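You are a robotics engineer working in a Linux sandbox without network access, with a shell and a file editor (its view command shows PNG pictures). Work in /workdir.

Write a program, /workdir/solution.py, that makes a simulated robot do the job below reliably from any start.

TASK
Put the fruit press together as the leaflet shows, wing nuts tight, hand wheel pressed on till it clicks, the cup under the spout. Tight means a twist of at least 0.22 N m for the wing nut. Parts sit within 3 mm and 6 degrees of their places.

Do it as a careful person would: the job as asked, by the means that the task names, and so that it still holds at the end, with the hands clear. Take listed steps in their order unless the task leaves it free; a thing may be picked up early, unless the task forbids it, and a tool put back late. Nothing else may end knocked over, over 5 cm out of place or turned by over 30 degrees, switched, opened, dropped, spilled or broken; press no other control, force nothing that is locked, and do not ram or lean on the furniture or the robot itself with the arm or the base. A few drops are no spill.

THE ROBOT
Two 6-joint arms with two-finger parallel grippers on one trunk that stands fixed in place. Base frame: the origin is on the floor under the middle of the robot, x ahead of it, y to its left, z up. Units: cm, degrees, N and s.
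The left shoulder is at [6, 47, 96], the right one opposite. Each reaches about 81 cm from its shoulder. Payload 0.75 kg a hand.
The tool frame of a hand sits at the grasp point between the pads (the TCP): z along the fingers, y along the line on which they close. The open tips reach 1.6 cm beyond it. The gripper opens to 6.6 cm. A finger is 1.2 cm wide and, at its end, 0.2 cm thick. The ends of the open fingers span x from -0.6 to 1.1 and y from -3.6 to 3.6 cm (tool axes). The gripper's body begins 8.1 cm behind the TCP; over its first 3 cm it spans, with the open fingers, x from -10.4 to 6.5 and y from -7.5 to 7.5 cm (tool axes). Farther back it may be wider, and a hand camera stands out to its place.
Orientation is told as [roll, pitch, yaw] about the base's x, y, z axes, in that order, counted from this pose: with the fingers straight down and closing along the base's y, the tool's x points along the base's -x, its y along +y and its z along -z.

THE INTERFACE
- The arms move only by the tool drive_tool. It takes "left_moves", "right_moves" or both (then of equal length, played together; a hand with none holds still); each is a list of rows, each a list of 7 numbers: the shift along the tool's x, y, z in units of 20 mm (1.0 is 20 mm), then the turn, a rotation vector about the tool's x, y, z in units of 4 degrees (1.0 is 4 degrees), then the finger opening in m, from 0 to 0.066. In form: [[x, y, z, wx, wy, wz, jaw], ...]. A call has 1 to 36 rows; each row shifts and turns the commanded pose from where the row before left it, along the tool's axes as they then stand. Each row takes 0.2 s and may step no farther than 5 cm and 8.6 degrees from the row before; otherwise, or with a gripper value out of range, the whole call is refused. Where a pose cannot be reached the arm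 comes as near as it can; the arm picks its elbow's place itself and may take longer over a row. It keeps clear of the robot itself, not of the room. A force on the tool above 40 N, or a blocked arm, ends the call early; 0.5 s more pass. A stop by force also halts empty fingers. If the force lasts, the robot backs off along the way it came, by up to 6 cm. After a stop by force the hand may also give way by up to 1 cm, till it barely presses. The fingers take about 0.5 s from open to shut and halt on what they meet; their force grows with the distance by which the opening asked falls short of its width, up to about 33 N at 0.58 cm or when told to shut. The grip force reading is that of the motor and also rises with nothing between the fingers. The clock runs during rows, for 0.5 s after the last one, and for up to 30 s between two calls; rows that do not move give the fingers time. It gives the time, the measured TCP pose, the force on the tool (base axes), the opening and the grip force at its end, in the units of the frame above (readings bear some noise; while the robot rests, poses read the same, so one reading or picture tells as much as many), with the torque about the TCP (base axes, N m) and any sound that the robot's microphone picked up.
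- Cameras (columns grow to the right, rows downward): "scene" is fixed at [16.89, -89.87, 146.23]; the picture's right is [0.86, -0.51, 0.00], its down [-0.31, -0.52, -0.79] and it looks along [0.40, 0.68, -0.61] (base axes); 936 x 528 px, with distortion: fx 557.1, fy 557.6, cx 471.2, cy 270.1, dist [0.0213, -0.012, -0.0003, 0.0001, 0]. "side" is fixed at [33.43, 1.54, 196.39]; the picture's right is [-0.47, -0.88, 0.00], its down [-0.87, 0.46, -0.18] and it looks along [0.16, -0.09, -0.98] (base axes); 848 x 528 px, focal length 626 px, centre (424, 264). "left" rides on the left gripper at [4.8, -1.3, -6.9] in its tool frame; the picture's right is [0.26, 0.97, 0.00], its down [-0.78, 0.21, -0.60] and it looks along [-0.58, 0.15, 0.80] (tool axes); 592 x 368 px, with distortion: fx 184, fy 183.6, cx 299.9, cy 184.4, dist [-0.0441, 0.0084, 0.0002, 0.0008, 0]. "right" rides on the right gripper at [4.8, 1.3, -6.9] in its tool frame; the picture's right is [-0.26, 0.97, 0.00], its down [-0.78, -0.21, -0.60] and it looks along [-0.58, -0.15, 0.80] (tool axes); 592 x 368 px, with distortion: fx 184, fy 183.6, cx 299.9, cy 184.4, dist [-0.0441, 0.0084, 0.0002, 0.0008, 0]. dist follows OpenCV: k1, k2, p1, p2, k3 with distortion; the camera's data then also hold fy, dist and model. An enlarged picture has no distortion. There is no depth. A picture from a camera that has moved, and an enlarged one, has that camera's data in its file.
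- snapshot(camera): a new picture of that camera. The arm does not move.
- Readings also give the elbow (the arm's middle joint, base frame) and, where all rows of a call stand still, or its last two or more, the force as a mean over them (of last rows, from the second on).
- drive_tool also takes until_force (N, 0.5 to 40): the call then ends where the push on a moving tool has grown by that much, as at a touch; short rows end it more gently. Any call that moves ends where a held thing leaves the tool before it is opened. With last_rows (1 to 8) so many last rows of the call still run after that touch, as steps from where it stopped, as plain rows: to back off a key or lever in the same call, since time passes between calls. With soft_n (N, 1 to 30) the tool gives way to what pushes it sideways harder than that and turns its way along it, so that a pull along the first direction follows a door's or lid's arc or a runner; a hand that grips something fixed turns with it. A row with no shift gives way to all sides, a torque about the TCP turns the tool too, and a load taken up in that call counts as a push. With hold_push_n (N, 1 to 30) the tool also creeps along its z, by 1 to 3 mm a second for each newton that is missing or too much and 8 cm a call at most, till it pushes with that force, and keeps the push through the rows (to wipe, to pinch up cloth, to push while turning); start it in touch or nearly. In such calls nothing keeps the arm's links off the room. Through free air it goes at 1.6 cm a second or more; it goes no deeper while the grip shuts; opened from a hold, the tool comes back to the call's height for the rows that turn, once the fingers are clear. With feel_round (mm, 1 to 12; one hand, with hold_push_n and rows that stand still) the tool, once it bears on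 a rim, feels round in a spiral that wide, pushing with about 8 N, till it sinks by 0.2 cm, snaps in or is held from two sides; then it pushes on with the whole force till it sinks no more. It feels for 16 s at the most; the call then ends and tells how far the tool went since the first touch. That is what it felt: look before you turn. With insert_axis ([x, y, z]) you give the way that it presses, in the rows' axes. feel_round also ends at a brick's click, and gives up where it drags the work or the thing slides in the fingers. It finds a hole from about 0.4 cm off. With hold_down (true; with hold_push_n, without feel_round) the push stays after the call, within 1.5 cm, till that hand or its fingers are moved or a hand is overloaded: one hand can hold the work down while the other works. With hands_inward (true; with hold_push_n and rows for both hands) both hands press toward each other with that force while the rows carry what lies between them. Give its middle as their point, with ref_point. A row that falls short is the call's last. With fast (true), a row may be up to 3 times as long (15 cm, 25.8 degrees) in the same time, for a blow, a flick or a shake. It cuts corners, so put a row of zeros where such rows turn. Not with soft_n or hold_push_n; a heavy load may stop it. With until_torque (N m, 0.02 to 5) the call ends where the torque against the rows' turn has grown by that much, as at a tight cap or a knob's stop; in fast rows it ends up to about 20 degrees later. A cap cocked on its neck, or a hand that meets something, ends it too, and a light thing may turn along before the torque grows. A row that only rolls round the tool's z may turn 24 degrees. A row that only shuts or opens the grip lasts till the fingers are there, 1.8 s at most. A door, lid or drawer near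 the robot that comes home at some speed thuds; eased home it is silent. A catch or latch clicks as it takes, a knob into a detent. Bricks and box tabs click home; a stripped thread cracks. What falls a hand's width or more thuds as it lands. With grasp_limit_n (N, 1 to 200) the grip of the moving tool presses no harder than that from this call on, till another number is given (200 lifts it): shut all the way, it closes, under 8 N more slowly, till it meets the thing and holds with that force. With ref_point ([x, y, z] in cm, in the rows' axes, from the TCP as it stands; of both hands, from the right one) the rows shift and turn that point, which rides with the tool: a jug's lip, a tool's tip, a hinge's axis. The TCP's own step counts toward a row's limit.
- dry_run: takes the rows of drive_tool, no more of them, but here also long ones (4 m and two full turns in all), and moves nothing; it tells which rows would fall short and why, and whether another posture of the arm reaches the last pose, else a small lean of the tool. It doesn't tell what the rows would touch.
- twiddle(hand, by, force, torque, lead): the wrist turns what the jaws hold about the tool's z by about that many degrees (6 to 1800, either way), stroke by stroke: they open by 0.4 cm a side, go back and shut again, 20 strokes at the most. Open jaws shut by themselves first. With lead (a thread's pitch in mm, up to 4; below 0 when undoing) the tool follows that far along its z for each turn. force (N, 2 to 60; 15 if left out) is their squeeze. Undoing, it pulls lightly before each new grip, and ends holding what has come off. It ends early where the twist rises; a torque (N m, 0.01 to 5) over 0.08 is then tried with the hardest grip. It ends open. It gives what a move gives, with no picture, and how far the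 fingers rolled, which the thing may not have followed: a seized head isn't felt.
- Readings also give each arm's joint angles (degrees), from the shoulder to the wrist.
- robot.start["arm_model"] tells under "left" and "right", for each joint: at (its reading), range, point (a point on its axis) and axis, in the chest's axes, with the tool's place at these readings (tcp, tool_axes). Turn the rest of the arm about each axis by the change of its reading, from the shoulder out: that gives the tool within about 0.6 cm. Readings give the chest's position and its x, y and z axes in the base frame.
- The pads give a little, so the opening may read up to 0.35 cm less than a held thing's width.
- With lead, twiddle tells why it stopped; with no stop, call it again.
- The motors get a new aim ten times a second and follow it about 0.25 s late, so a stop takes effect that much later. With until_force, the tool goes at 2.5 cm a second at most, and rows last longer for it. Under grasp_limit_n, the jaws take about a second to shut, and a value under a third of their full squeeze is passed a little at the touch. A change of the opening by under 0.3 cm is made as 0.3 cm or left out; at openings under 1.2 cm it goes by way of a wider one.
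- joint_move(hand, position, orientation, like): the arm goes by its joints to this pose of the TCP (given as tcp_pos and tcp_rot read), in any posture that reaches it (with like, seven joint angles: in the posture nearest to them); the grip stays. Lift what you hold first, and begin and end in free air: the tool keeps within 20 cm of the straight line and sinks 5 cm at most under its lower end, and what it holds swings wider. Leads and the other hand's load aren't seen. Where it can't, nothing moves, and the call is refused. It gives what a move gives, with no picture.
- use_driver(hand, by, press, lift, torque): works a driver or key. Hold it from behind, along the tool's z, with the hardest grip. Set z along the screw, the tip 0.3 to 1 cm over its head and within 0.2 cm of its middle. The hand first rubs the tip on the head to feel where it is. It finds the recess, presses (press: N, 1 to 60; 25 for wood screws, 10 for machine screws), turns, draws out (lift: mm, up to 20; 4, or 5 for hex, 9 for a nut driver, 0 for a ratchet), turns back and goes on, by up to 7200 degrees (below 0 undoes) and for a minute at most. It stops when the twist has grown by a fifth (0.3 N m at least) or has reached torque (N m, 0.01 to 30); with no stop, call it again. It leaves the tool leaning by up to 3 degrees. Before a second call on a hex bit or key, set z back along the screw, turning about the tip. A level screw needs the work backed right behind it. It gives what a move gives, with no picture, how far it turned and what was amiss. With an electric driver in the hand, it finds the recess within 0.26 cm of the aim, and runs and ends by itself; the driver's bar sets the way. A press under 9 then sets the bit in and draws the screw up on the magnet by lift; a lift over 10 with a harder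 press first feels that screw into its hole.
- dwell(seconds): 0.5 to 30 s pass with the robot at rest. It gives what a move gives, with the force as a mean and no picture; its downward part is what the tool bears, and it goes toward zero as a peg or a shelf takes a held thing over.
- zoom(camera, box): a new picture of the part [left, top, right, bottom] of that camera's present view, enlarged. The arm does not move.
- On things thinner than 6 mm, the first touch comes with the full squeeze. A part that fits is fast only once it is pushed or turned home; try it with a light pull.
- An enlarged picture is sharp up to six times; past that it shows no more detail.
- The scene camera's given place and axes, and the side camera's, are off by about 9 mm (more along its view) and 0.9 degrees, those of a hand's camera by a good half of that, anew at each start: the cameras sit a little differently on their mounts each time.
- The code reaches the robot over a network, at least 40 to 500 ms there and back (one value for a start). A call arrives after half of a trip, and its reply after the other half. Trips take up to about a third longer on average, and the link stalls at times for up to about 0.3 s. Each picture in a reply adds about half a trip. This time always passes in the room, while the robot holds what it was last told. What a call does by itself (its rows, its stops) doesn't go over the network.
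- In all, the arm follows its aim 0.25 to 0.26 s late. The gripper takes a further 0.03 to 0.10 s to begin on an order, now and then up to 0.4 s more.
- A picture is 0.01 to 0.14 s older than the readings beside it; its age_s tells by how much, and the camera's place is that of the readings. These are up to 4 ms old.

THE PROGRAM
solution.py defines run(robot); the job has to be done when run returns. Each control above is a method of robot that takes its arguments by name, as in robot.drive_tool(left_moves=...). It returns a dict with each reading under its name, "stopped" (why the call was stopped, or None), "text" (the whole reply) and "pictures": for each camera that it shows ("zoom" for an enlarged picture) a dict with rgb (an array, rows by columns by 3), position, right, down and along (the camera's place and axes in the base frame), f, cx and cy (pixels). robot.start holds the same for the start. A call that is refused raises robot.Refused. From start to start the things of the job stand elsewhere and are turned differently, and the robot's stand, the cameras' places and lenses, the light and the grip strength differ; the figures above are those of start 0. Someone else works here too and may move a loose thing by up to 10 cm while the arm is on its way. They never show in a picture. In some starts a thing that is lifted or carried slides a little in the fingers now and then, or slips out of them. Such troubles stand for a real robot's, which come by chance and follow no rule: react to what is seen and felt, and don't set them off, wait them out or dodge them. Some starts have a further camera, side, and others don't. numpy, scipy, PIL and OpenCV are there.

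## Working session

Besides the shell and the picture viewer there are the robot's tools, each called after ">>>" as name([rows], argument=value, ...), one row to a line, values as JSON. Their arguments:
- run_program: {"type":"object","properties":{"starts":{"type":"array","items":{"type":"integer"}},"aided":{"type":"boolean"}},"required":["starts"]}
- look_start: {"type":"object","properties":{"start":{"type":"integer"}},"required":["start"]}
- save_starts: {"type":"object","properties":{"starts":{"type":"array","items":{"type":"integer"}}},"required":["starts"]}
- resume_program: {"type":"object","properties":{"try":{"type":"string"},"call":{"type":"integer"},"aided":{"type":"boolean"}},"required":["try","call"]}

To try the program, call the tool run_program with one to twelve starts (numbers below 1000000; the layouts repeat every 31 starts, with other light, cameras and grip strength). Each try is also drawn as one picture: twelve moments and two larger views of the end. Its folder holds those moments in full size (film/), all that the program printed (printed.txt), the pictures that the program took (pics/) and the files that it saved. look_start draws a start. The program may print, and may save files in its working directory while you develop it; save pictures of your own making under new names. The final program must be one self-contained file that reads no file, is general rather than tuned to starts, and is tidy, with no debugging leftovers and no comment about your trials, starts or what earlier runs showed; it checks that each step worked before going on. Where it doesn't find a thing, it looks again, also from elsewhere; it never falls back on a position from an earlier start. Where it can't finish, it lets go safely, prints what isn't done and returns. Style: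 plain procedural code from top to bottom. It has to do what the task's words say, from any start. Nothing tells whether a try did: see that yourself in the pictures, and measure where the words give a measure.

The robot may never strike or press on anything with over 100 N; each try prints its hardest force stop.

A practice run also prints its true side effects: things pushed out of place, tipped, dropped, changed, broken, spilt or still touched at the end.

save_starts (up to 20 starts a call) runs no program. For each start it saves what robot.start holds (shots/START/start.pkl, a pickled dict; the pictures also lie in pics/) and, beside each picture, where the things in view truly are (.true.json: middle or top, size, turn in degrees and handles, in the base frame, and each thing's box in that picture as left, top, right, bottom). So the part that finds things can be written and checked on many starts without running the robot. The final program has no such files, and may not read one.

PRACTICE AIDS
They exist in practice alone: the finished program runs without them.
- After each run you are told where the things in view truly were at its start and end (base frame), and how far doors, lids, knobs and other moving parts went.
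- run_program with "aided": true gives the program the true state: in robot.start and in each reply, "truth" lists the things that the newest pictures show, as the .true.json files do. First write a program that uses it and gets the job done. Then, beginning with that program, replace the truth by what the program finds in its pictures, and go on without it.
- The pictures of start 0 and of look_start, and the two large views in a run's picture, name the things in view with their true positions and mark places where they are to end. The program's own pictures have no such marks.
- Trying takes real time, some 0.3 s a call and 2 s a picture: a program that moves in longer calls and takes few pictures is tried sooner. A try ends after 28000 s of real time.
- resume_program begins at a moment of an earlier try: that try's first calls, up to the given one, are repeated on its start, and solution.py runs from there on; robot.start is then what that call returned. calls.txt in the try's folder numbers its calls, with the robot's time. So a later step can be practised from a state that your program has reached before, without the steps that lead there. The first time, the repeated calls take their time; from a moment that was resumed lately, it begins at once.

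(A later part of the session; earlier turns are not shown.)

```bash
cd /workdir/dev/src; cat f_vision.py g_search.py i_motion.py j_look.py
```

```text
# ---------------------------------------------------------------- fitting models to pictures

def present_stance():
    return {arm.name: (arm.q, arm.opening) for arm in world.arms}


def make_view(camera, picture):
    """The picture as brightness and two colour contrasts, with the robot's stance when it was taken."""
    mix = np.array([[1 / 3, 1 / 3, 1 / 3], [1.5, -1.5, 0], [0, 1, -1]], np.float32)
    image = cv2.GaussianBlur(cv2.transform(np.log(picture['rgb'].astype(np.float32) + 16), mix), (0, 0), 0.8)
    return Record(camera=camera, lens=lens_of(picture), image=image, stance=present_stance(), maps={})


def project(lens, points):
    """Pixels of points in the camera's frame."""
    xy = points[..., :2] / np.maximum(points[..., 2:], 0.3)
    if lens.dist is not None:
        k1, k2, p1, p2, _ = lens.dist
        x, y = xy[..., 0], xy[..., 1]
        r2 = np.minimum(x * x + y * y, 9)
        g = 1 + k1 * r2 + k2 * r2 * r2
        xy = np.stack([x * g + 2 * p1 * x * y + p2 * (r2 + 2 * x * x), y * g + p1 * (r2 + 2 * y * y) + 2 * p2 * x * y], -1)
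    return xy * lens.f + lens.centre


def in_picture(lens, points):
    uv = project(lens, points)
    return np.all((uv > 3) & (uv < lens.size - 4), -1) & (points[..., 2] > 1)


def sample(image, uv):
    uv = uv.astype(np.float32)
    return cv2.remap(image, uv[..., 0], uv[..., 1], cv2.INTER_LINEAR)


def screens(camera, stance, but=None):
    """All that may stand in the camera's line of sight."""
    shapes = shapes_of([thing for thing in world.things if thing is not but], stance)
    for arm in world.arms:
        own = arm_shapes(arm, true_joints(arm, stance), stance[arm.name][1])
        shapes += own[but is arm.fingers:1 if camera.hand is arm else None]
    return shapes


def visible_marks(thing, camera, lens, stance, most=350):
    """Points and directions, in the room, of the thing's marks that the camera sees."""
    kind = thing.kind or fingers(round(stance[thing.hand.name][1], 2))
    T, C = place(thing, stance), place(camera, stance)
    eye = apply(inverse(T), C[:3, 3])
    points = seen_from(kind.marks, eye)
    k = np.nonzero(in_picture(lens, apply(inverse(C) @ T, points)))[0][:3 * most]
    k = k[~blocks(kind, eye, points[k])]
    k = k[~hidden_by(screens(camera, stance, thing), C[:3, 3], apply(T, points[k]))][:most]
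    return apply(T, points[k]), kind.marks[k, 3:6] @ T[:3, :3].T


def grain(view, level):
    """Edge strength times twice the edge's direction, smoothed to that level of a pyramid."""
    if ('grain', level) not in view.maps:
        if level:
            field = cv2.pyrDown(grain(view, level - 1)) * 1.6
        else:
            gx, gy = cv2.Sobel(view.image, cv2.CV_32F, 1, 0) / 4, cv2.Sobel(view.image, cv2.CV_32F, 0, 1) / 4
            xx, xy, yy = (gx * gx).sum(2), (gx * gy).sum(2), (gy * gy).sum(2)
            field = np.dstack([yy - xx, -2 * xy]) / (xx + yy + 0.02)[..., None]
        view.maps['grain', level] = field
    return view.maps['grain', level]


def grain_match(view, level, uv, along):
    field = sample(grain(view, level), uv / 2 ** level)
    x, y = along[..., 0], along[..., 1]
    return field[..., 0] * (x * x - y * y) + field[..., 1] * 2 * x * y


def lock_on(view, uv, along, G, S, spread):
    """The likeliest nudge within the covariance S that lays the marks on edges; G takes nudges to pixels."""
    values, vectors = np.linalg.eigh(S)
    root = vectors * np.sqrt(np.maximum(values, 0))
    pixels = (G[:120] @ root).reshape(-1, 6)
    kept, width = np.zeros((1, 6)), 1.3
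    while width * spread > 0.8:
        tries = kept[world.random.integers(len(kept), size=1200)] + width * world.random.normal(size=(1200, 6))
        tries[:len(kept)] = kept
        level = int(np.clip(np.log2(width * spread / 2.5), 0, 4))
        moved = uv[:120] + (tries @ pixels.T).reshape(len(tries), -1, 2)
        score = grain_match(view, level, moved, along[:120]).mean(1) - 0.004 * np.sum(tries ** 2, 1)
        kept, width = tries[np.argsort(-score)[:20]], width * 0.5
    return root @ kept[0]


def nearest_edges(view, uv, along, reach):
    """How far across each mark the best edge within reach lies, and how clear that edge is."""
    step = max(1.0, reach / 8)
    s = np.arange(-np.ceil(reach / step) - 2, np.ceil(reach / step) + 3) * step
    across = uv[:, None] + s[:, None] * np.c_[-along[:, 1], along[:, 0]][:, None]
    profile = sum(sample(view.image, across + k * along[:, None]) for k in (-1.5, 0, 1.5)) / 3
    slope = norm(profile[:, 2:] - profile[:, :-2])
    inner = slope[:, 1:-1]
    peaks = (inner >= slope[:, :-2]) & (inner > slope[:, 2:]) & (inner > 0.05)
    merit = np.where(peaks, np.sqrt(inner) * np.exp(-(s[2:-2] / reach) ** 2), 0)
    i, j = np.arange(len(uv)), merit.argmax(1)
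    a, b, c = slope[i, j], slope[i, j + 1], slope[i, j + 2]
    return s[j + 2] + step * 0.5 * (a - c) / np.minimum(a - 2 * b + c, -1e-6), peaks[i, j] * np.minimum(b / 0.2, 1)


def measure(thing, view):
    """Fit the thing's model to the view. The result is the nudge of the thing against the camera."""
    points, directions = visible_marks(thing, view.camera, view.lens, view.stance)
    if len(points) < 15:
        return None
    centre, into = points.mean(0), inverse(place(view.camera, view.stance))
    J = sway(thing, centre, view.stance) - sway(view.camera, centre, view.stance)
    S = J @ world.P @ J.T + 1e-8 * np.eye(6)
    scale = view.lens.f[0] / np.median(apply(into, points)[:, 2])
    noise = np.hypot(0.45, 0.015 * scale)

    def linearise(nudge):
        R = rot(nudge[3:])
        levers = (points - centre) @ R.T
        local = apply(into, centre + nudge[:3] + levers)
        uv = project(view.lens, local)
        G = np.stack([project(view.lens, local + 0.01 * axis) - uv for axis in into[:3, :3].T], -1) / 0.01
        along = unit(np.einsum('nij,nj->ni', G, directions @ R.T))
        return uv, along, np.concatenate([G, np.radians(np.cross(levers[:, None], G))], -1)

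    uv, along, G = linearise(np.zeros(6))
    spread = np.sqrt(np.einsum('nij,jk,nik->', G, S, G) / len(G) / 2)
    nudge = lock_on(view, uv, along, G, S, spread)
    for reach in np.array([8, 6, 5, 4, 4]) * noise:
        uv, along, G = linearise(nudge)
        offset, clear = nearest_edges(view, uv, along, reach)
        A = G[:, 1] * along[:, :1] - G[:, 0] * along[:, 1:]
        weight = clear / (1 + (3 * offset / reach) ** 2) ** 2
        weight *= min(0.3, 25 / max(weight.sum(), 1)) / noise ** 2
        H = A.T @ (A * weight[:, None])
        gain = np.linalg.inv(np.eye(6) + H @ S)
        pull = gain @ (A.T @ (weight * (offset + A @ nudge)))
        nudge = S @ pull
    agrees = (clear > 0) & (np.abs(offset) < 2 * noise)
    return Record(J=J, pull=pull, firmness=gain @ H, nudge=nudge, surprise=np.sqrt(nudge @ pull), count=len(points),
                  quality=np.mean(agrees * np.clip(2 * grain_match(view, 0, uv[None], along)[0] + 0.5, 0, 1)))


def believe(fit):
    PJ = world.P @ fit.J.T
    world.x = world.x + PJ @ fit.pull
    world.P = world.P - PJ @ fit.firmness @ PJ.T
    world.P = (world.P + world.P.T) / 2


# ---------------------------------------------------------------- finding things on the table

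TABLE_COLOUR = [5.0, 0.28, 0.33]
COLOURS = {'green': ([-1.1, -0.9, -0.15], [0.6, 0.3, 0.2]), 'slate': ([-1.0, -0.5, -0.5], [0.4, 0.15, 0.15]),
           'red': ([-0.3, 1.0, -0.25], [0.5, 0.4, 0.2]), 'brass': ([-0.4, 0.0, 0.7], [0.6, 0.2, 0.3]),
           'oak': ([-0.6, 0.3, 0.36], [0.4, 0.15, 0.25]), 'pale': ([0.35, -0.27, -0.32], [0.4, 0.1, 0.1]),
           'enamel': ([-0.2, -0.25, -0.3], [0.6, 0.1, 0.12])}
WORK_AREA = np.array([[22.0, -70.0], [92.0, 72.0]])
CELL = 6


def open_sight(view, height):
    """Where, on a coarse grid of the picture, the camera sees down to that height, and the points it sees there."""
    C, lens = place(view.camera, view.stance), view.lens
    uv = np.stack(np.meshgrid(*[np.arange(0, n, CELL, dtype=float) for n in lens.size]), -1)
    xy = (uv - lens.centre) / lens.f
    for _ in range(3):
        xy += (uv - project(lens, np.dstack([xy, np.ones(xy.shape[:2])]))) / lens.f
    rays = np.dstack([xy, np.ones(xy.shape[:2])]) @ C[:3, :3].T
    points = C[:3, 3] + rays * (height - C[2, 3]) / np.minimum(rays[..., 2:], -1e-3)
    sight = np.all((points[..., :2] > WORK_AREA[0] - 10) & (points[..., :2] < WORK_AREA[1] + 10), -1)
    sight[sight] = ~hidden_by(screens(view.camera, view.stance), C[:3, 3], points[sight])
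    return sight, points


def likeness(view, colour, level):
    """How near each pixel comes to the colour, which is told against that of the table."""
    if 'table' not in view.maps:
        sight, points = open_sight(view, TABLE)
        sight &= (np.abs(points[..., 0] - 58) < 20) & (np.abs(points[..., 1]) < 55)
        view.maps['table'] = np.median(view.image[::CELL, ::CELL][sight], 0) if sight.sum() > 150 else TABLE_COLOUR
    if (colour, level) not in view.maps:
        mean, spread = np.array(COLOURS[colour], np.float32)
        view.maps[colour, level] = cv2.pyrDown(likeness(view, colour, level - 1)) if level else np.exp(
            -0.5 * np.sum(((view.image - np.float32(view.maps['table']) - mean) / spread) ** 2, -1))
    return view.maps[colour, level]


def evidence(kind, tries, views, sights, blur, marks):
    """How well the kind's colour and edges show at each of the poses tried, over all views that see it."""
    total, weight = np.zeros(len(tries)), np.full(len(tries), 0.6)
    for view, sight in zip(views, sights):
        T = inverse(place(view.camera, view.stance)) @ tries
        k = np.nonzero(sample(cv2.dilate(sight, np.ones((9, 9))), project(view.lens, T[None, :, :3, 3]) / CELL)[0])[0]
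        if not len(k):
            continue
        R, t = np.swapaxes(T[k, :3, :3], 1, 2), T[k, None, :3, 3]
        level = int(np.clip(np.log2(blur * view.lens.f[0] / max(np.median(t[..., 2]), 5)), 0, 4))
        uv, halo = project(view.lens, kind.spots @ R + t), project(view.lens, kind.halo @ R + t)
        seen, like = sample(sight, uv / CELL), likeness(view, kind.colour, level)
        score = np.mean(seen * (sample(like, uv / 2 ** level) - sample(like, halo / 2 ** level).mean(1, keepdims=True)), 1)
        if marks:
            points = seen_from(kind.marks[:marks], -np.einsum('kij,kj->ki', R, t[:, 0])) @ R + t
            uv = project(view.lens, points)
            along = unit(project(view.lens, points + 0.05 * kind.marks[:marks, 3:6] @ R) - uv)
            score += 2 * seen.mean(1) * grain_match(view, level, uv, along).mean(1)
        total[k] += score
        weight[k] += seen.mean(1)
    for thing in world.things:
        if thing.kind is kind:
            total[distance(kind, apply(inverse(place(thing)), tries[:, :3, :3] @ kind.middle + tries[:, :3, 3])) < 0.9] = 0
    return total / weight


def laid(kind, states):
    """Poses on the table for rows of x, y, yaw and the number of the way to lie."""
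    places = pose(turns(2, states[:, 2]), np.c_[states[:, :2], np.full(len(states), TABLE)])
    return places @ np.array(kind.rests)[states[:, 3].astype(int)]


def search(kind, views, area=WORK_AREA, ways=(0,)):
    """The likeliest poses of the kind within the area, best first, each with its score."""
    height = TABLE + max(apply(kind.rests[0], kind.spots)[:, 2].mean() - 1, 0.1)
    sights = [open_sight(view, height)[0].astype(np.float32) for view in views]
    n = int(np.clip(np.prod(area[1] - area[0]) * 2, 4000, 20000))
    states = np.c_[world.random.uniform(*area, (n, 2)), world.random.uniform(-kind.swing, kind.swing, n), world.random.choice(ways, n)]
    scores = evidence(kind, laid(kind, states), views, sights, 0.7, 0)
    for keep, blur, turn in ((40, 1.0, 1), (24, 0.7, 0.4), (16, 0.5, 0.15), (10, 0.3, 0.08), (6, 0.15, 0.04), (6, 0.1, 0.02)):
        states = np.repeat(states[peaks(states, scores, keep)], 50, 0)
        change = world.random.normal(size=(len(states), 3)) * [blur, blur, turn * kind.swing * min(4 / kind.radius, 1) ** 0.5]
        change *= world.random.uniform(0, 1.3, (len(states), 1))
        change[::50] = 0
        states[:, :3] += change
        scores = evidence(kind, laid(kind, states), views, sights, blur, 100 if kind.radius < 10 else 250)
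    best = peaks(states, scores, 3, 3.5)
    return list(zip(laid(kind, states[best]), scores[best]))


def peaks(states, scores, count, apart=1.5):
    scores, best = scores.copy(), []
    while len(best) < count and scores.max() > -np.inf:
        best.append(scores.argmax())
        scores[(norm(states[:, :2] - states[best[-1], :2]) < apart) & (states[:, 3] == states[best[-1], 3])] = -np.inf
    return best


# ---------------------------------------------------------------- moving the arms
# The joints are soft: a command has to lead its joint by the sag and, the way it moves, by the friction.

def call(control, **arguments):
    try:
        reply = getattr(world.robot, control)(**arguments)
    except world.robot.Refused:
        raise Setback('the robot refused a move')
    for arm in world.arms:
        q = read_joints(arm, reply)
        loosen(arm, np.abs(q - arm.q))
        arm.q, arm.opening = q, reply[arm.name + '_finger_gap']
    return reply


def sag_and_friction(arm, q):
    T = forward(arm, q)
    r = norm((T[:3, 3] - 14 * T[:3, 2] - arm.shoulder)[:2])
    return np.array([0, -0.024 * r, -0.7, 0, -0.15, 0]), np.array([0.25, 0.0145 * r, 0.45, 0.3, 0.35, 0.3])


def follow_up(arm, aim, reply):
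    """Note the new command. After a stop the robot has set its own, which is known only roughly."""
    arm.aim, arm.astray = (arm.q, True) if reply['stopped'] else (aim, arm.astray)
    thing = arm.held
    if thing and (arm.opening < 0.28 or 'left the tool' in (reply['stopped'] or '')):
        lose(thing)
        raise Setback(f'the {thing.kind.name} slipped out of the fingers')


def swing_to(arm, aim):
    """Go by the joints; this also makes the command known exactly."""
    T = forward(arm, aim)
    angles = Rotation.from_matrix(T[:3, :3] @ FINGERS_DOWN).as_euler('xyz', degrees=True)
    reply = call('joint_move', hand=arm.name, position=T[:3, 3].tolist(), orientation=angles.tolist(),
                 like=np.insert(aim * arm.mirror, 2, 0).tolist())
    arm.astray = False
    follow_up(arm, aim, reply)


def drive(arm, aims, may_stop=False, **options):
    """Send the command through these postures, a row for each."""
    aims = np.clip(aims, LOWEST - LEEWAY, HIGHEST + LEEWAY)
    poses = forward(arm, np.vstack([arm.aim, aims]))
    rows = [[*step[:3, 3] / 2, *rotvec(step[:3, :3]) / 4, arm.jaw / 100] for step in inverse(poses[:-1]) @ poses[1:]]
    reply = call('drive_tool', **{arm.name + '_moves': np.array(rows).tolist()}, **options)
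    follow_up(arm, aims[-1], reply)
    if reply['stopped'] and not may_stop:
        raise Setback('the arm met something on its way')
    return reply


def aims_for(arm, postures):
    """The commands that bring the joints through these true postures."""
    last = true_joints(arm)
    unseen, aims = last - arm.q - arm.bias, []
    lead = arm.aim - arm.q - arm.bias - sag_and_friction(arm, arm.q)[0]
    for q in postures:
        sag, friction = sag_and_friction(arm, q)
        lead = np.clip(lead + 4 * (q - last), -friction, friction)
        aims.append(q - unseen + sag + lead)
        last = q
    return np.array(aims)


def run_up(arm, goal, way):
    """Draw back along way and come to the goal afresh, so that every joint's friction acts the same each time."""
    q = joints_for(arm, goal, true_joints(arm))
    back = joints_for(arm, shifted(goal, way), q) - q
    back = np.where(back < 0, -1, 1) * np.maximum(np.abs(back), 0.2)
    sag, friction = sag_and_friction(arm, q)
    aim, lead = q - true_joints(arm) + arm.q + sag + arm.bias, -np.sign(back) * friction
    drive(arm, [aim + back * share - lead for share in (0.7, 1, 1)] + [aim + back * share + lead for share in np.linspace(1, 0, 6)])


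def learn(arm, miss, point):
    """Correct the commands for a miss of that point of the hand."""
    J = about(jacobian(arm, arm.q), point - tool_pose(arm)[:3, 3]) * np.array([[5], [5], [5], [1], [1], [1]])
    arm.bias = np.clip(arm.bias + np.linalg.solve(J.T @ J + 0.05 * np.eye(6), J.T @ (miss * [5, 5, 5, 1, 1, 1])), -3, 3)


def rest(arm):
    drive(arm, [arm.q + sag_and_friction(arm, arm.q)[0] + arm.bias] * 2)


def postures_to(arm, goals, pace):
    """Postures along straight lines through the tool poses, at most pace apart."""
    q, T, postures = true_joints(arm), tool_pose(arm), []
    for goal in goals:
        step = gap(T, goal)
        n = 1 + int(max(norm(step[:3]) / pace, norm(step[3:]) / 4))
        for k in range(n):
            q = joints_for(arm, nudged(T, step * (k + 1) / n), q)
            postures.append(q)
        T = goal
    return postures


def follow(arm, postures):
    aims = aims_for(arm, postures)
    for some in np.array_split(aims, 1 + (len(aims) - 1) // 36):
        drive(arm, some)


def glide(arm, *goals, pace=0.5):
    follow(arm, postures_to(arm, goals, pace))


def set_jaws(arm, opening, **options):
    arm.jaw = opening
    drive(arm, [arm.q + sag_and_friction(arm, arm.q)[0] + arm.bias] * 3, **options)


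def sweep(arm, stops):
    """Go through the postures by the joints, easing into and out of each."""
    postures = [true_joints(arm)]
    for stop in stops:
        path = np.linspace(postures[-1], stop, 41)
        steps = np.array([gap(A, B) for A, B in zip(forward(arm, path[:-1]), forward(arm, path[1:]))])
        length = np.r_[0, np.cumsum(np.max([norm(steps[:, :3]) / 4.2, norm(steps[:, 3:]) / 7.2, np.abs(np.diff(path, axis=0)).max(1) / 12], 0))]
        n = int(length[-1]) + 3
        shares = np.cumsum(np.minimum(np.minimum(np.arange(n), np.arange(n)[::-1]) * 0.4 + 0.3, 1))
        postures += [path[0] + (stop - path[0]) * np.interp(s / shares[-1] * length[-1], length, np.linspace(0, 1, 41)) for s in shares]
    arm.bias = np.zeros(6)
    follow(arm, postures[1:])
    if np.abs(true_joints(arm) - stops[-1]).max() > 20:
        arm.aim, arm.astray = arm.q, True
        raise Setback('the arm took another posture')


def travel(arm, goal):
    """Take the arm out into the open, and on to the open air next to the goal."""
    others = hindrances(arm)
    start = open_air(arm, true_joints(arm), others)
    stops = route(arm, start, open_air(arm, goal, others), others)
    if np.abs(start - true_joints(arm)).max() > 0.01:
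        glide(arm, tool_at(arm, start), pace=0.8)
    if arm.astray:
        with suppress(Setback):
            swing_to(arm, np.clip(arm.q + sag_and_friction(arm, arm.q)[0], LOWEST, HIGHEST))
    if stops:
        sweep(arm, stops)


def other_arm(arm):
    return world.arms[arm is world.arms[0]]


def park(arm):
    if np.abs(arm.q - PARK).max() > 5:
        travel(arm, PARK + world.x[arm.error])


# ---------------------------------------------------------------- looking

OUTLOOKS = np.array([[10.0, -19, 102, 0, 107, -48], [17, -1, 87, 0, 107, -58], [56, 10, 58, 0, 91, 21], [50, -12, 89, 0, 79, 11]])
LOOSE_PARTS = [YOKE, WHEEL, HOOP, STRAINER, CUP, NUT, NUT, SLEEVE, SLEEVE]


def take_view(camera, points=None):
    """A new picture, enlarged round the points if there are any."""
    if points is None:
        picture = world.robot.snapshot(camera=camera.name)['pictures'][camera.name]
    else:
        size = camera.lens.size
        uv = np.clip(project(camera.lens, apply(inverse(place(camera)), points)), 0, size)
        extent = size * np.clip(np.max(np.ptp(uv, axis=0) / size), 1 / 6, 1)
        corner = np.clip((uv.min(0) + uv.max(0) - extent) / 2, 0, size - extent)
        picture = world.robot.zoom(camera=camera.name, box=np.r_[corner, corner + extent].round().tolist())['pictures']['zoom']
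    world.P[camera.slot, camera.slot] += np.diag(np.repeat([0.004, 0.015] if camera.hand else [0.01, 0.003], 3) ** 2)
    return make_view(camera, picture)


def fit(thing, view, least=0.45):
    """Measure the thing and believe the result if its edges agree; None if the view does not show it."""
    found = measure(thing, view)
    if found and found.count > 30:
        if found.quality > least and found.surprise < 7:
            believe(found)
            return True
        return False


def ball(centre, radius):
    return centre + radius * np.vstack([np.eye(3), -np.eye(3)])


def outline(kind, T, margin=1.15):
    return apply(T, kind.middle + (kind.skin[::7] - kind.middle) * margin)


def shows(camera, thing, stance=None):
    """How many of the thing's marks the camera sees, counted up to a hundred."""
    return len(visible_marks(thing, camera, camera.lens, stance or present_stance(), 100)[0])


def look(thing, landmarks, points, cameras, play):
    """Measure the thing and the landmarks round the points, allowing it that play if it does not fit at once.
    Tells whether it is there, or None if no camera sees its place."""
    views = [take_view(camera, points) for camera in cameras if shows(camera, thing) > 35]
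    for view in views:
        for landmark in landmarks:
            fit(landmark, view)
    verdicts = [fit(thing, view) for view in views]
    if verdicts.count(False) > verdicts.count(True):
        doubt(thing, play)
        verdicts = [fit(thing, view, 0.52) for view in views]
    return verdicts.count(True) >= verdicts.count(False) if any(verdict is not None for verdict in verdicts) else None


def fixed_cameras():
    return [camera for camera in world.cameras if not camera.hand]


def sees(camera, points, stance=None, but=None):
    """The share of the points that lie in the camera's open view."""
    stance = stance or present_stance()
    C = place(camera, stance)
    return np.mean(in_picture(camera.lens, apply(inverse(C), points)) & ~hidden_by(screens(camera, stance, but), C[:3, 3], points))


def watch(arm, points, but=None, across=np.zeros(3)):
    """Take the hand to where its camera has the points in open view, if possible looking across that direction."""
    centre, size = points.mean(0), norm(points - points.mean(0)).max()
    azimuth, dip, roll, far = [g.ravel() for g in np.meshgrid(range(0, 360, 20), (10, 25, 40, 55, 70, 85), range(0, 360, 45), (15, 23, 34))]
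    sight = turns(2, azimuth) @ turns(1, 90 + dip)
    R = sight @ turns(2, roll) @ turns(1, 18)
    Q = joints_for(arm, pose(R, centre - sight[:, :, 2] * (far + size)[:, None] - R @ arm.camera.T[:3, 3]))
    costs = strain(arm, Q) + norm(Q - arm.q) / 150 + far / 12 + 4 * (sight[:, :, 2] @ across) ** 2 + (not across.any()) * (85 - dip) / 40
    others, best = hindrances(arm), (np.inf, None)
    for k in np.argsort(costs)[:300]:
        if costs[k] < best[0] and clearance(moving_shapes(arm, Q[k]), others, 4.0) > 3.5:
            seen = sees(arm.camera, points, {**present_stance(), arm.name: (Q[k] - world.x[arm.error], arm.opening)}, but)
            if seen > 0.4 and costs[k] + 8 * (1 - seen) < best[0]:
                best = costs[k] + 8 * (1 - seen), Q[k]
    if best[1] is not None:
        travel(arm, best[1])
        rest(arm)
    return best[1] is not None


def free_arms(point):
    return sorted([arm for arm in world.arms if not arm.held], key=lambda arm: norm(point - arm.shoulder))


def agreement(thing, T, views):
    """How well the thing's edges agree with the views if it lies at about T."""
    reseat(thing, T, STANDING)
    return np.mean([found.quality for found in (measure(thing, view) for view in views) if found and found.count > 30] or [0])


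def find(thing, views, area=WORK_AREA, ways=(0,)):
    """Search the views for the thing and look closer at what may be it. If it is there, it joins the world's things."""
    kind, wary = thing.kind, len(ways) > 1
    for T, score in search(kind, views, area, ways):
        if score < 0.35:
            break
        frame, spots = ball(apply(T, kind.middle), kind.radius + 2.5), apply(T, kind.spots)
        if not any(sees(camera, spots) > 0.7 for camera in world.cameras if camera.hand or not wary):
            any(watch(arm, spots) for arm in free_arms(T[:3, 3]))
        close = [take_view(camera, frame) for camera in world.cameras if sees(camera, spots) > 0.7] or views
        guesses = [search(kind, close, T[:2, 3] + [[-3, -3], [3, 3]], [way])[0] for way in ways]
        T, score = max(guesses, key=lambda guess: wary and guess[1] + 3 * agreement(thing, guess[0], close))
        before = world.x, world.P.copy()
        reseat(thing, T, STANDING)
        world.things.append(thing)
        verdicts = [fit(thing, view, 0.5 if wary else 0.42) for view in close]
        if score > 0.55 and verdicts.count(True) >= max(verdicts.count(False), 1):
            return True
        world.things.pop()
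        world.x, world.P = before
    return False


def overview(move):
    """Pictures of the whole table from the fixed cameras and from several postures of each free arm."""
    views = [take_view(camera) for camera in fixed_cameras()]
    for arm in free_arms(np.zeros(3)):
        for q in OUTLOOKS * arm.mirror:
            move(arm, q)
            views.append(take_view(arm.camera))
            fit(arm.fingers, views[-1])
        move(arm, PARK)
    return views


def locate(thing):
    """Find a lost thing: near where it was, then from other sides, then anywhere."""
    centre, ways = thing.T[:3, 3], range(len(thing.kind.rests))
    ground = at(*centre[:2], TABLE + 1)
    area, frame = centre[:2] + [[-14, -14], [14, 14]], apply(ground, ring(13 + thing.kind.radius / 2, 0))
    patch, views = apply(ground, ring(4, 0) + ring(10, 0)), []
    for arm in [None] + free_arms(centre) if centre.any() else []:
        if arm is None or watch(arm, patch):
            views += [take_view(camera, frame) for camera in world.cameras if sees(camera, patch) > 0.2]
            if find(thing, views, area, ways):
                return True
    for arm in free_arms(centre):
        park(arm)
    return find(thing, overview(travel), WORK_AREA, ways)


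def add_thing(kind, T, sigma):
    world.things.append(new_thing(kind, T, sigma))
    return world.things[-1]


def find_base(views):
    guesses = sorted([search(BASE, [view])[0] + (view,) for view in views], key=lambda guess: -guess[1])
    world.base = add_thing(BASE, guesses[0][0], [6, 6, 0.02, 0.1, 0.1, 8])
    if sum(bool(fit(world.base, view, 0.4)) for _, _, view in guesses) < 2:
        raise Setback('the press was not found')


def survey():
    """Look over the table from all sides and find the press and its parts."""
    for arm in world.arms:
        swing_to(arm, (arm.q + PARK) / 2)
        swing_to(arm, PARK)
    views = overview(swing_to)
    find_base(views)
    press = place(world.base)[:2, 3]
    T, score = search(LEAFLET, views, press + [[12, -25], [32, 25]])[0]
    add_thing(LEAFLET, T if score > 0.6 else at(press[0] + 18, press[1], TABLE), STANDING)
    for kind in [FULL_RACK] * 2 + LOOSE_PARTS:
        thing = new_thing(kind, np.eye(4), STANDING)
        if find(thing, views):
            for view in views if kind is not NUT else []:
                fit(thing, view, 0.5)
            if kind is FULL_RACK:
                thing.kind = RACK
                for slot in RACK_SLOTS:
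                    add_thing(STAVE, place(thing) @ slot, [0.3, 0.3, 0.03, 1, 1, 2])
        else:
            reseat(thing, np.eye(4), STANDING)
            world.lost.append(thing)
```

```bash
cd /workdir/dev/src; cat h_plan.py
```

```text
# ---------------------------------------------------------------- choosing grips and ways

PARK = np.array([0.0, -40, 110, 0, 70, 0])
NEUTRAL = np.array([0.0, 0, 90, 0, 0, 0])
REACHES = np.array([1.2, 1.2, 0.9, 0.4, 0.5, 0.2])
PAD_X_OFFSET = 0.38
TIGHT, ROOMY, LEAST_SPARE = 0.12, 1.8, 0.5
FROM_SPOUT = [Z * 0.45 - X * 1.3, Z * 0.45 - X * 2.6, Z * 2.5 - X * 3]
NO_WAY = Record(cost=np.inf)


def grips(point, width, tilts, azimuth=0.0, depth=0.8, cost=0.0, spare=1.4, floor=-9.0, frame=np.eye(4)):
    """Tool poses in a part's frame that close along its y (turned by azimuth), with the camera below or above."""
    found = []
    for tilt in tilts:
        for side in (0, 180):
            R = turns(2, azimuth) @ turns(1, 180 - tilt) @ turns(2, side)
            T = pose(R, point - R @ [PAD_X_OFFSET, 0, depth])
            T[2, 3] += max(floor - apply(T, [(-0.11, 0, 1.6), (0.85, 0, 1.6)])[:, 2].min(), 0)
            found.append(Record(T=frame @ T, width=width, opening=min(width + spare, 6.6), cost=cost + abs(tilt) / 45))
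    return found


TILTS = (0, 12, 24, 33, 42, 50, 58, 66, 74, 82, 90)
ROUND = [at(yaw=a) for a in range(0, 360, 12)]
HALVES = [at(), at(yaw=180)]
STRAINER.alike, STRAINER.grips = ROUND, grips([0, 0, 2.25], 1.58, TILTS[:9], depth=0.9, spare=2)
HOOP.alike, HOOP.grips = ROUND, grips([0, 5.68, 0.7], 1.84, range(-56, 57, 8), depth=1.05, floor=0.35)
WHEEL.alike = [at(yaw=a) for a in range(0, 360, 90)]
WHEEL.grips = [g for a in range(0, 90, 10) for g in grips([0, 0, 1.9], 2.6, TILTS[:8], a, 1.0, spare=2)]
CUP.alike, CUP.grips = ROUND, grips([0, 0, 2.2], 5.2, TILTS[2:9], depth=0.9)
SLEEVE.alike = ROUND + [at(z=SLEEVE_LENGTH) @ pose(turns(0, 180)) @ T for T in ROUND]
SLEEVE.grips = grips([0, 0, 4.8], 2.0, TILTS, depth=0.7, spare=2) + [
    g for a in (0, 4, 8) for g in grips([0, 0, 5.6], 2.0, range(30, 58, 3), a, 1.25, 4)]
YOKE.alike = HALVES
YOKE.grips = [g for a in range(0, 180, 15) for g in grips([0, 0, 7.8], 1.26, TILTS[4:], a, 0.7, spare=2.4) +
              grips([0, 0, 10.0], 0.94, TILTS[-2:], a, 0.9, 2, 2.4)]
STAVE.alike = HALVES + [at(z=STAVE_LENGTH) @ pose(turns(0, 180)) @ T for T in HALVES]
STAVE.grips = (grips([0, 0, 7.8], 1.0, TILTS, depth=0.6) + grips([-0.8, 0, 8.3], 1.0, TILTS[1:], depth=1.0, cost=1) +
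               grips([0, 0, 8.0], 2.8, TILTS, 90, 0.9, 0.5, 1.2) + grips([0, 0, 8.5], 2.8, TILTS[2:], 90, 1.2, 1.2, 1.2) +
               grips([-1.05, 0, 8.4], 1.0, TILTS[3:], depth=1.2, cost=2.5) +
               [g for skew in (-27, -19, 19, 27) for g in grips([0, 0, 8.4], 2.85, TILTS[6:], 90 + skew, 1.15, abs(skew) / 7, 1.2)])
NUT.alike = HALVES
NUT.level_grips = grips([0, 0, 1.5], 3.6, [90], 90, 1.15)[:1] + grips([0, 0, 1.25], 3.6, [90], 90, 1.3, 3)[:1]
NUT.grips = NUT.level_grips + [
    g for skew in (0, 10, -10, 20, -20, 30, -30, 40, -40) for sign in (1, -1)
    for g in grips([-0.4 * np.sign(skew) * (abs(skew) > 25), -0.15 if abs(skew) > 25 else -0.6, 0.84], 3.6,
                   sign * np.array([0, 10, 20, 28, 35, 40, 45, 50, 54, 58]), 90 + skew, 1.15, abs(skew) / 9, frame=inverse(NUT.rests[0]))]
NUT.grips += grips([0, -0.2, 0.66], 3.6, range(-48, 49, 12), 90, 1.2, 2, floor=0.22, frame=inverse(NUT.rests[3]))


def spot(places, path, costs=0.0, **traits):
    """Where a part stands or is to stand: poses that will do, and the shifts that lead out of there."""
    places = np.array(places)
    usual = dict(homes=places, rim=0.0, anchor=world.base, arms=world.arms, grips=None, company=[], daring=0.0, finish=None)
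    where = Record(places=places, path=np.array(path, float), costs=costs + np.zeros(len(places)), known={}, **{**usual, **traits})
    where.origin = place(where.anchor)
    return where


def resting_spot(kind, T, company=(), daring=0.0):
    under_spout = kind is CUP and norm(apply(place(world.base), X * PAD_X) - T[:3, 3]) < 2.5
    return spot([T @ S for S in kind.alike], FROM_SPOUT if under_spout else [Z * 1.2, Z * 3.2], company=list(company), daring=daring)


def room():
    T = at(*place(world.base)[:2, 3], TABLE)
    return [(TABLE_TOP, T), (WALL, T), (TRUNK, np.eye(4))]


def strain(arm, q):
    """How awkward postures are; infinite for those that the arm can't take."""
    q = q - world.x[arm.error]
    cost = (np.maximum(42 - q[..., 2], 0) / 8 + np.maximum(28 - np.abs(q[..., 4]), 0) / 8 + (q[..., 3] / 100) ** 2 +
            (q[..., 5] / 130) ** 2 + np.maximum(q[..., 4] - 105, 0) / 8 + np.maximum(q[..., 1] - 65, 0) / 2)
    return np.where(allowed(q) & (np.abs(q[..., 4]) > 5), cost, np.inf)


def joints_for(arm, T, near=NEUTRAL):
    return backward(arm, shifted(T, -world.x[arm.stand]), near)


def tool_at(arm, q):
    return shifted(forward(arm, q), world.x[arm.stand])


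def room_left(arm, q, opening, others, daring=0.0):
    """The clearance of the fingers, or that of the rest of the arm less what it needs on top."""
    shapes = arm_shapes(arm, q, opening)
    if abs(q[4]) > 70 and clearance(shapes[2:3], scenery(shapes[4:5]), 1.0) < 0.5:
        return -1.0
    least = clearance(shapes[:1], others, 1.0 - daring, -daring)
    return daring + (clearance(shapes[1:5], others, least + 0.5, -daring) - 0.5 if least > -daring else least)


def reaches(where, arm, grip):
    """Tool poses, postures and their costs for each of the spot's poses."""
    key = arm, grip
    if key not in where.known:
        tools = where.places @ grip.T
        Q = joints_for(arm, tools)
        costs = where.costs + strain(arm, Q)
        if costs.min() < np.inf:
            out = joints_for(arm, shifted(tools, where.path[-1]), Q)
            costs[~allowed(out - world.x[arm.error]) | (np.abs(out - Q).max(1) > 60)] = np.inf
        where.known[key] = tools, Q, costs
    return where.known[key]


def try_stance(thing, where, arm, grip, k):
    """What it costs the arm to have that grip on the thing in the spot's k-th pose, and how it gets away."""
    if 'others' not in where.known:
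        where.known['others'] = scenery(shapes_of([t for t in world.things if t is not thing and not t.hand]) + room() + where.company)
    others, (tool, q, cost) = where.known['others'], [column[k] for column in reaches(where, arm, grip)]
    least = room_left(arm, q, grip.width + LEAST_SPARE, others, where.daring)
    for shift in where.path:
        if least > TIGHT:
            least = min(least, room_left(arm, joints_for(arm, shifted(tool, shift), q), grip.width, others, where.daring))
    if least <= TIGHT:
        return NO_WAY
    wide = room_left(arm, q, grip.opening, others, where.daring) > max(TIGHT, where.daring)
    opening = grip.opening if wide else grip.width + LEAST_SPARE
    tight, way = way_out(arm, q, opening, scenery(others.shapes + [(thing.kind, where.places[k])]), least, where.daring)
    cost += 3 * (1 - tight) ** 2 + 1.5 * (not wide)
    return Record(cost=cost, q=q, index=k, way=way, opening=opening, spot=where) if tight > TIGHT else NO_WAY


def stance_at(thing, where, arm, grip, limit=np.inf):
    """The best posture, at a cost under the limit, in which the arm has that grip on the thing at the spot."""
    costs, best = reaches(where, arm, grip)[2], NO_WAY
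    for k in np.argsort(costs)[:72]:
        if costs[k] >= min(best.cost, limit) - 0.3:
            break
        key = arm, grip, k
        if key not in where.known:
            where.known[key] = try_stance(thing, where, arm, grip, k)
        if where.known[key].cost < min(best.cost - 0.2, limit):
            best = where.known[key]
    return best


def way_out(arm, q, opening, others, least, daring):
    """The roomiest way for the open hand to draw back, and its clearance."""
    T, best = tool_at(arm, q), (0.0, Z)
    for way in (-T[:3, 2], unit(Z - T[:3, 2]), Z):
        back = joints_for(arm, shifted(T, np.outer([0, 1.5, 3, 4.5], way)), q)
        tight = least if allowed(back - world.x[arm.error]).all() and np.abs(back - q).max() < 35 else 0
        for posture in back:
            if tight > TIGHT:
                tight = min(tight, room_left(arm, posture, opening, others, daring) + 0.1)
        if tight > best[0] + 0.05:
            best = tight, way * 4.5
        if tight > min(least - 0.1, 0.5):
            break
    return best


def choices(thing, spots, limit=np.inf, count=1, arms=None):
    """The best few pairs of arm and grip that serve at all of the spots, best first."""
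    pairs = [([reaches(where, arm, grip)[2].min() for where in spots], arm, grip)
             for arm in arms or spots[0].arms for grip in spots[0].grips or thing.kind.grips]
    found = []
    for bounds, arm, grip in sorted(pairs, key=lambda pair: sum(pair[0]) + pair[2].cost):
        cost, stances = sum(bounds) + grip.cost, []
        if cost >= limit:
            break
        for where, bound in zip(spots, bounds):
            if cost < limit:
                stances.append(stance_at(thing, where, arm, grip, limit - cost + bound))
                cost += stances[-1].cost - bound
        if cost < limit:
            found.append(Record(cost=cost, thing=thing, arm=arm, grip=grip, put=stances[0], take=stances[-1]))
            found.sort(key=lambda move: move.cost)
            limit = found[count - 1].cost - 0.4 if len(found) >= count else limit
    return found[:count]


def best_move(thing, spots, limit=np.inf):
    """The move from the last of the spots to the first."""
    return (choices(thing, spots, limit) or [NO_WAY])[0]


def free_places(thing, wishes, company=()):
    """Empty places on the table for the thing, sorted by how well one of the moves in each list of wishes serves there."""
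    kind, press = thing.kind, place(world.base)[:3, 3]
    grid = np.array([(x, y, TABLE) for x in np.arange(press[0] - 21.5, press[0] + 16, 2) for y in np.arange(-44, 45, 2)])
    shapes = shapes_of([t for t in world.things if t is not thing and not t.hand]) + list(company)
    space = np.min([distance(m, apply(inverse(T), grid + Z * z)) for m, T in shapes for z in (0.3, 2.5, 6)], 0)
    space = np.minimum(space - min(np.abs(np.r_[kind.low[:2], kind.high[:2]])), grid[:, 0] - press[0] + 23)
    grid, space = grid[space > 1.1], space[space > 1.1]
    yaws = [0] if len(kind.alike) >= len(ROUND) else range(0, 360 if kind is NUT else 180, 20)
    places = np.vstack([pose(turns(2, np.full(len(grid), yaw)), grid) for yaw in yaws]) @ kind.rests[0]
    costs = np.tile(8 / space, len(yaws))
    for moves in wishes:
        tools = [places[:, None] @ np.array(kind.alike) @ move.grip.T for move in moves]
        costs = costs + np.min([move.cost + strain(move.arm, joints_for(move.arm, T)).min(1) for move, T in zip(moves, tools)], 0)
    others = scenery(shapes)
    while costs.min() < np.inf:
        T = places[costs.argmin()]
        costs[(norm(places[:, :3, 3] - T[:3, 3]) < 4.5) & (norm(places[:, :3, 0] - T[:3, 0]) < 0.4)] = np.inf
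        if clearance([(kind, T)], others, 1.1) > 1.0:
            yield resting_spot(kind, T, company)


def relay(thing, source, target, puts, limit, company=()):
    """The cheapest pair of moves by way of a free place on the table, told as its first move at the cost of both."""
    best = NO_WAY
    takes = [move for arm in world.arms for move in choices(thing, [source], count=len(puts) + 1, arms=[arm])]
    for stop in islice(free_places(thing, [puts, takes], company), 12 if limit < np.inf else 60) if takes else []:
        second = best_move(thing, [target, stop], limit - 6)
        first = best_move(thing, [stop, source], limit - 5 - second.cost) if second is not NO_WAY else NO_WAY
        if first is not NO_WAY:
            best = first
            best.cost = limit = first.cost + second.cost + 4
        if limit < puts[0].cost + 9:
            break
    return best


def next_move(things, target):
    """The move that takes one of the things to the target, or else to a place on the table from where one does."""
    sources, best = [(thing, resting_spot(thing.kind, place(thing))) for thing in things], NO_WAY
    for thing, source in sources:
        best = min(best, best_move(thing, [target, source], best.cost), key=lambda move: move.cost)
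    for count in (5, 40):
        if best is NO_WAY or count == 5 and best.cost > best_move(things[0], [target]).cost + 8:
            puts = choices(things[0], [target], count=count)
            for thing, source in sorted(sources, key=lambda s: best_move(s[0], s[1:]).cost)[:2] if puts else []:
                best = min(best, relay(thing, source, target, puts, best.cost), key=lambda move: move.cost)
    return best


def aside_move(thing, kept_free=()):
    """A move to a place on the table from where the part can be fetched when the press stands built round it."""
    target = thing.kind.seat()
    for count, daring in ((5, 0), (40, 0), (40, 0.25), (40, 0.5), (40, 0.75)):
        source, puts = resting_spot(thing.kind, place(thing), daring=daring), choices(thing, [target], count=count)
        move = relay(thing, source, target, puts, np.inf, [(BUILT, place(world.base)), *kept_free]) if puts else NO_WAY
        if move is not NO_WAY:
            break
    return move


def small_parts():
    return [thing for thing in world.things if thing.kind in (SLEEVE, NUT, WHEEL, CUP) and not thing.seated]


def rescuing_move(kind):
    """A move that takes a part which is needed later from where the growing press would shut it in."""
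    for thing in small_parts() if kind in (STRAINER, STAVE) else []:
        if norm(gap(place(thing), place(world.base))[:2]) < 25:
            later = best_move(thing, [resting_spot(thing.kind, place(thing), [(BUILT, place(world.base))])])
            if later.cost > 7 and later.cost >= best_move(thing, [resting_spot(thing.kind, place(thing))]).cost + 3:
                move = aside_move(thing)
                if move is not NO_WAY:
                    return move
    return NO_WAY


def clearing_move(things, seat_for):
    """A move that takes away another part which leaves the things no room."""
    places = [place(things[0])[:3, 3], place(world.base)[:3, 3] * [1, 0, 1] - X * 16]
    for other in sorted(set(small_parts()) - set(things), key=lambda other: norm(place(other)[:3, 3] - places).min())[:5]:
        world.things.remove(other)
        wish = next_move(things, seat_for())
        world.things.append(other)
        if wish is not NO_WAY:
            move = aside_move(other, [(ELBOW_ROOM, at(*stance.spot.places[0][:2, 3], TABLE)) for stance in (wish.take, wish.put)])
            if move is not NO_WAY:
                return move
    return NO_WAY


def moving_shapes(arm, q):
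    shapes = arm_shapes(arm, q, arm.opening)
    return shapes[:5] + ([(arm.held.kind, tool_at(arm, q) @ own_pose(arm.held))] if arm.held else [])


def hindrances(arm):
    other = world.arms[arm is world.arms[0]]
    return scenery(shapes_of([t for t in world.things if t is not arm.held]) + room() +
                   arm_shapes(other, true_joints(other), other.opening))


def raised(arm, q, height):
    """The posture with the tool at least that high, drawn in as far as the arm's length calls for."""
    T = tool_at(arm, q)
    T[2, 3] = max(T[2, 3], height)
    wrist = T[:3, 3] - T[:3, 2] * HAND - arm.shoulder
    excess = norm(wrist[:2]) - np.sqrt(max(59.0 ** 2 - wrist[2] ** 2, 100))
    T[:2, 3] -= unit(wrist[:2]) * max(excess, 0)
    return np.clip(joints_for(arm, T, q), LOWEST + world.x[arm.error], HIGHEST + world.x[arm.error])


def open_air(arm, start, others):
    """The nearest posture well clear of everything that the tool can go to in a straight line."""
    T, least = tool_at(arm, start), clearance(moving_shapes(arm, start), others, ROOMY)
    inward = unit((arm.shoulder - T[:3, 3]) * [1, 1, 0])
    ways = [Z, -T[:3, 2], Z - T[:3, 2], 3 * Z + inward, Z + inward] + [apply(at(yaw=a), inward + Z / 2) for a in range(0, 360, 40)]
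    best, cost = start, 12 * (ROOMY - least)
    for way in ways:
        q, worst = start, least
        for length in np.arange(1.0, min(cost, 14)):
            last, q = q, joints_for(arm, shifted(T, unit(way) * length), q)
            room = clearance(moving_shapes(arm, q), others, ROOMY)
            worst = min(worst, room)
            if not allowed(q - world.x[arm.error]) or np.abs(q - last).max() > 25 or worst < min(least - 0.15, 0.5):
                break
            if length + 12 * (ROOMY - room) + 8 * (least - worst) < cost:
                best, cost = q, length + 12 * (ROOMY - room) + 8 * (least - worst)
    return best


def route(arm, start, goal, others):
    """Postures that lead from start to goal clear of everything: straight, over the top, or found by trial."""
    ends = [(tool_at(arm, q)[:3, 3], clearance(moving_shapes(arm, q), others, 2.0)) for q in (start, goal)]

    def passable(a, b, margin):
        steps = 2 + int(np.abs(b - a) @ REACHES / 2.5)
        for q in np.linspace(a, b, steps + 1)[1:][world.random.permutation(steps)]:
            tcp = tool_at(arm, q)[:3, 3]
            need = min([margin] + [least - 0.4 + 0.06 * margin * norm(tcp - p) for p, least in ends])
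            if not allowed(q - world.x[arm.error], 0.5) or clearance(moving_shapes(arm, q), others, margin) < need:
                return False
        return True

    for margin in (2.5, 1.5):
        for way in [[]] + [[raised(arm, start, z), raised(arm, goal, z)] for z in (88, 94, 100, 106, 112, 120)]:
            stops = [start] + way + [goal]
            if all(passable(a, b, margin) for a, b in zip(stops, stops[1:])):
                return [b for a, b in zip(stops, stops[1:]) if np.abs(b - a).max() > 0.01]
    trees = [[start]], [[goal]]
    for k in range(800):
        own, aim = trees[k % 2], (start + goal + PARK) / 3 + world.random.normal(size=6) * 35
        path = min(own, key=lambda path: np.abs(path[-1] - aim) @ REACHES)
        q = path[-1] + (aim - path[-1]) * min(world.random.uniform(3, 25) / (np.abs(aim - path[-1]) @ REACHES), 1)
        if passable(path[-1], q, 1.5):
            own.append(path + [q])
            rest = min(trees[1 - k % 2], key=lambda path: np.abs(path[-1] - q) @ REACHES)
            if passable(q, rest[-1], 1.5):
                left, stops = (own[-1] + rest[::-1])[::-1 if k % 2 else 1], []
                while len(left) > 1:
                    left = left[next(i for i in range(len(left) - 1, 0, -1) if i == 1 or passable(left[0], left[i], 1.5)):]
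                    stops.append(left[0])
                return stops
    raise Setback('there is no free way for the arm')


# ---------------------------------------------------------------- where the parts belong

def seat(home, alike, rim, path=None, askew=((0, 0, 0, 0, 0),), anchor=None, **traits):
    """The spot of a part whose home lies that far under a rim. Rows of askew hold a rise, a turn and their cost."""
    anchor = anchor or world.base
    home = place(anchor) @ home
    return spot([home @ pose(rot(row[1:4]), Z * row[0]) @ S for row in askew for S in alike], path or [Z * (rim + 0.6) / 2, Z * (rim + 0.6)],
                np.repeat([row[4] for row in askew], len(alike)), homes=[home @ S for _ in askew for S in alike], rim=rim, anchor=anchor, **traits)


def strainer_seat():
    return seat(at(z=TRAY_FLOOR), ROUND, POCKET_TOP - TRAY_FLOOR)


def hoop_seat():
    return seat(at(z=HOOP_HOME), ROUND, TRAY_FLOOR + STAVE_LENGTH - HOOP_HOME)


def sleeve_seat(side=1):
    return seat(at(0, side * POST_Y, COLUMN_TOP), ROUND, POST_TOP - COLUMN_TOP)


def yoke_seat():
    return seat(at(z=YOKE_HOME, yaw=90), HALVES, POST_TOP - YOKE_HOME - BEAM_LOW)


def cup_seat():
    return seat(at(PAD_X, 0, PAD_TOP), ROUND, 0, FROM_SPOUT)


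def pocket_seat(k, company=()):
    askew = [(up, x, y, yaw, 1.7 * up + (abs(x) + abs(y) + abs(yaw)) / 2) for up in (0, 0.8)
             for x in (0, -4, 4) for y in (0, -4, 4, -8, 8)[:5 if up else 3] for yaw in (0, -4, 4)]
    return seat(pocket(k), HALVES, POCKET_TOP - TRAY_FLOOR, askew=askew, company=[(STAVE, place(world.base) @ pocket(j)) for j in company if j != k])


def pocket(k):
    return at(yaw=18 + 36 * k) @ at(POCKET_RADIUS, 0, TRAY_FLOOR, 90)


def pocket_order():
    """Far pockets come first, in the order in which their staves hinder each other least."""
    stave = Record(kind=STAVE)

    @lru_cache(maxsize=None)
    def effort(k, neighbours):
        return min(best_move(stave, [pocket_seat(k, neighbours)], 18).cost, 40) ** 2

    def total(order):
        return sum(effort(k, frozenset(order[:i]) & {(k + 1) % 10, (k - 1) % 10}) for i, k in enumerate(order))

    return min(permutations((0, 9, 1, 8)), key=total) + (2, 7, 3, 6, 4, 5)
```

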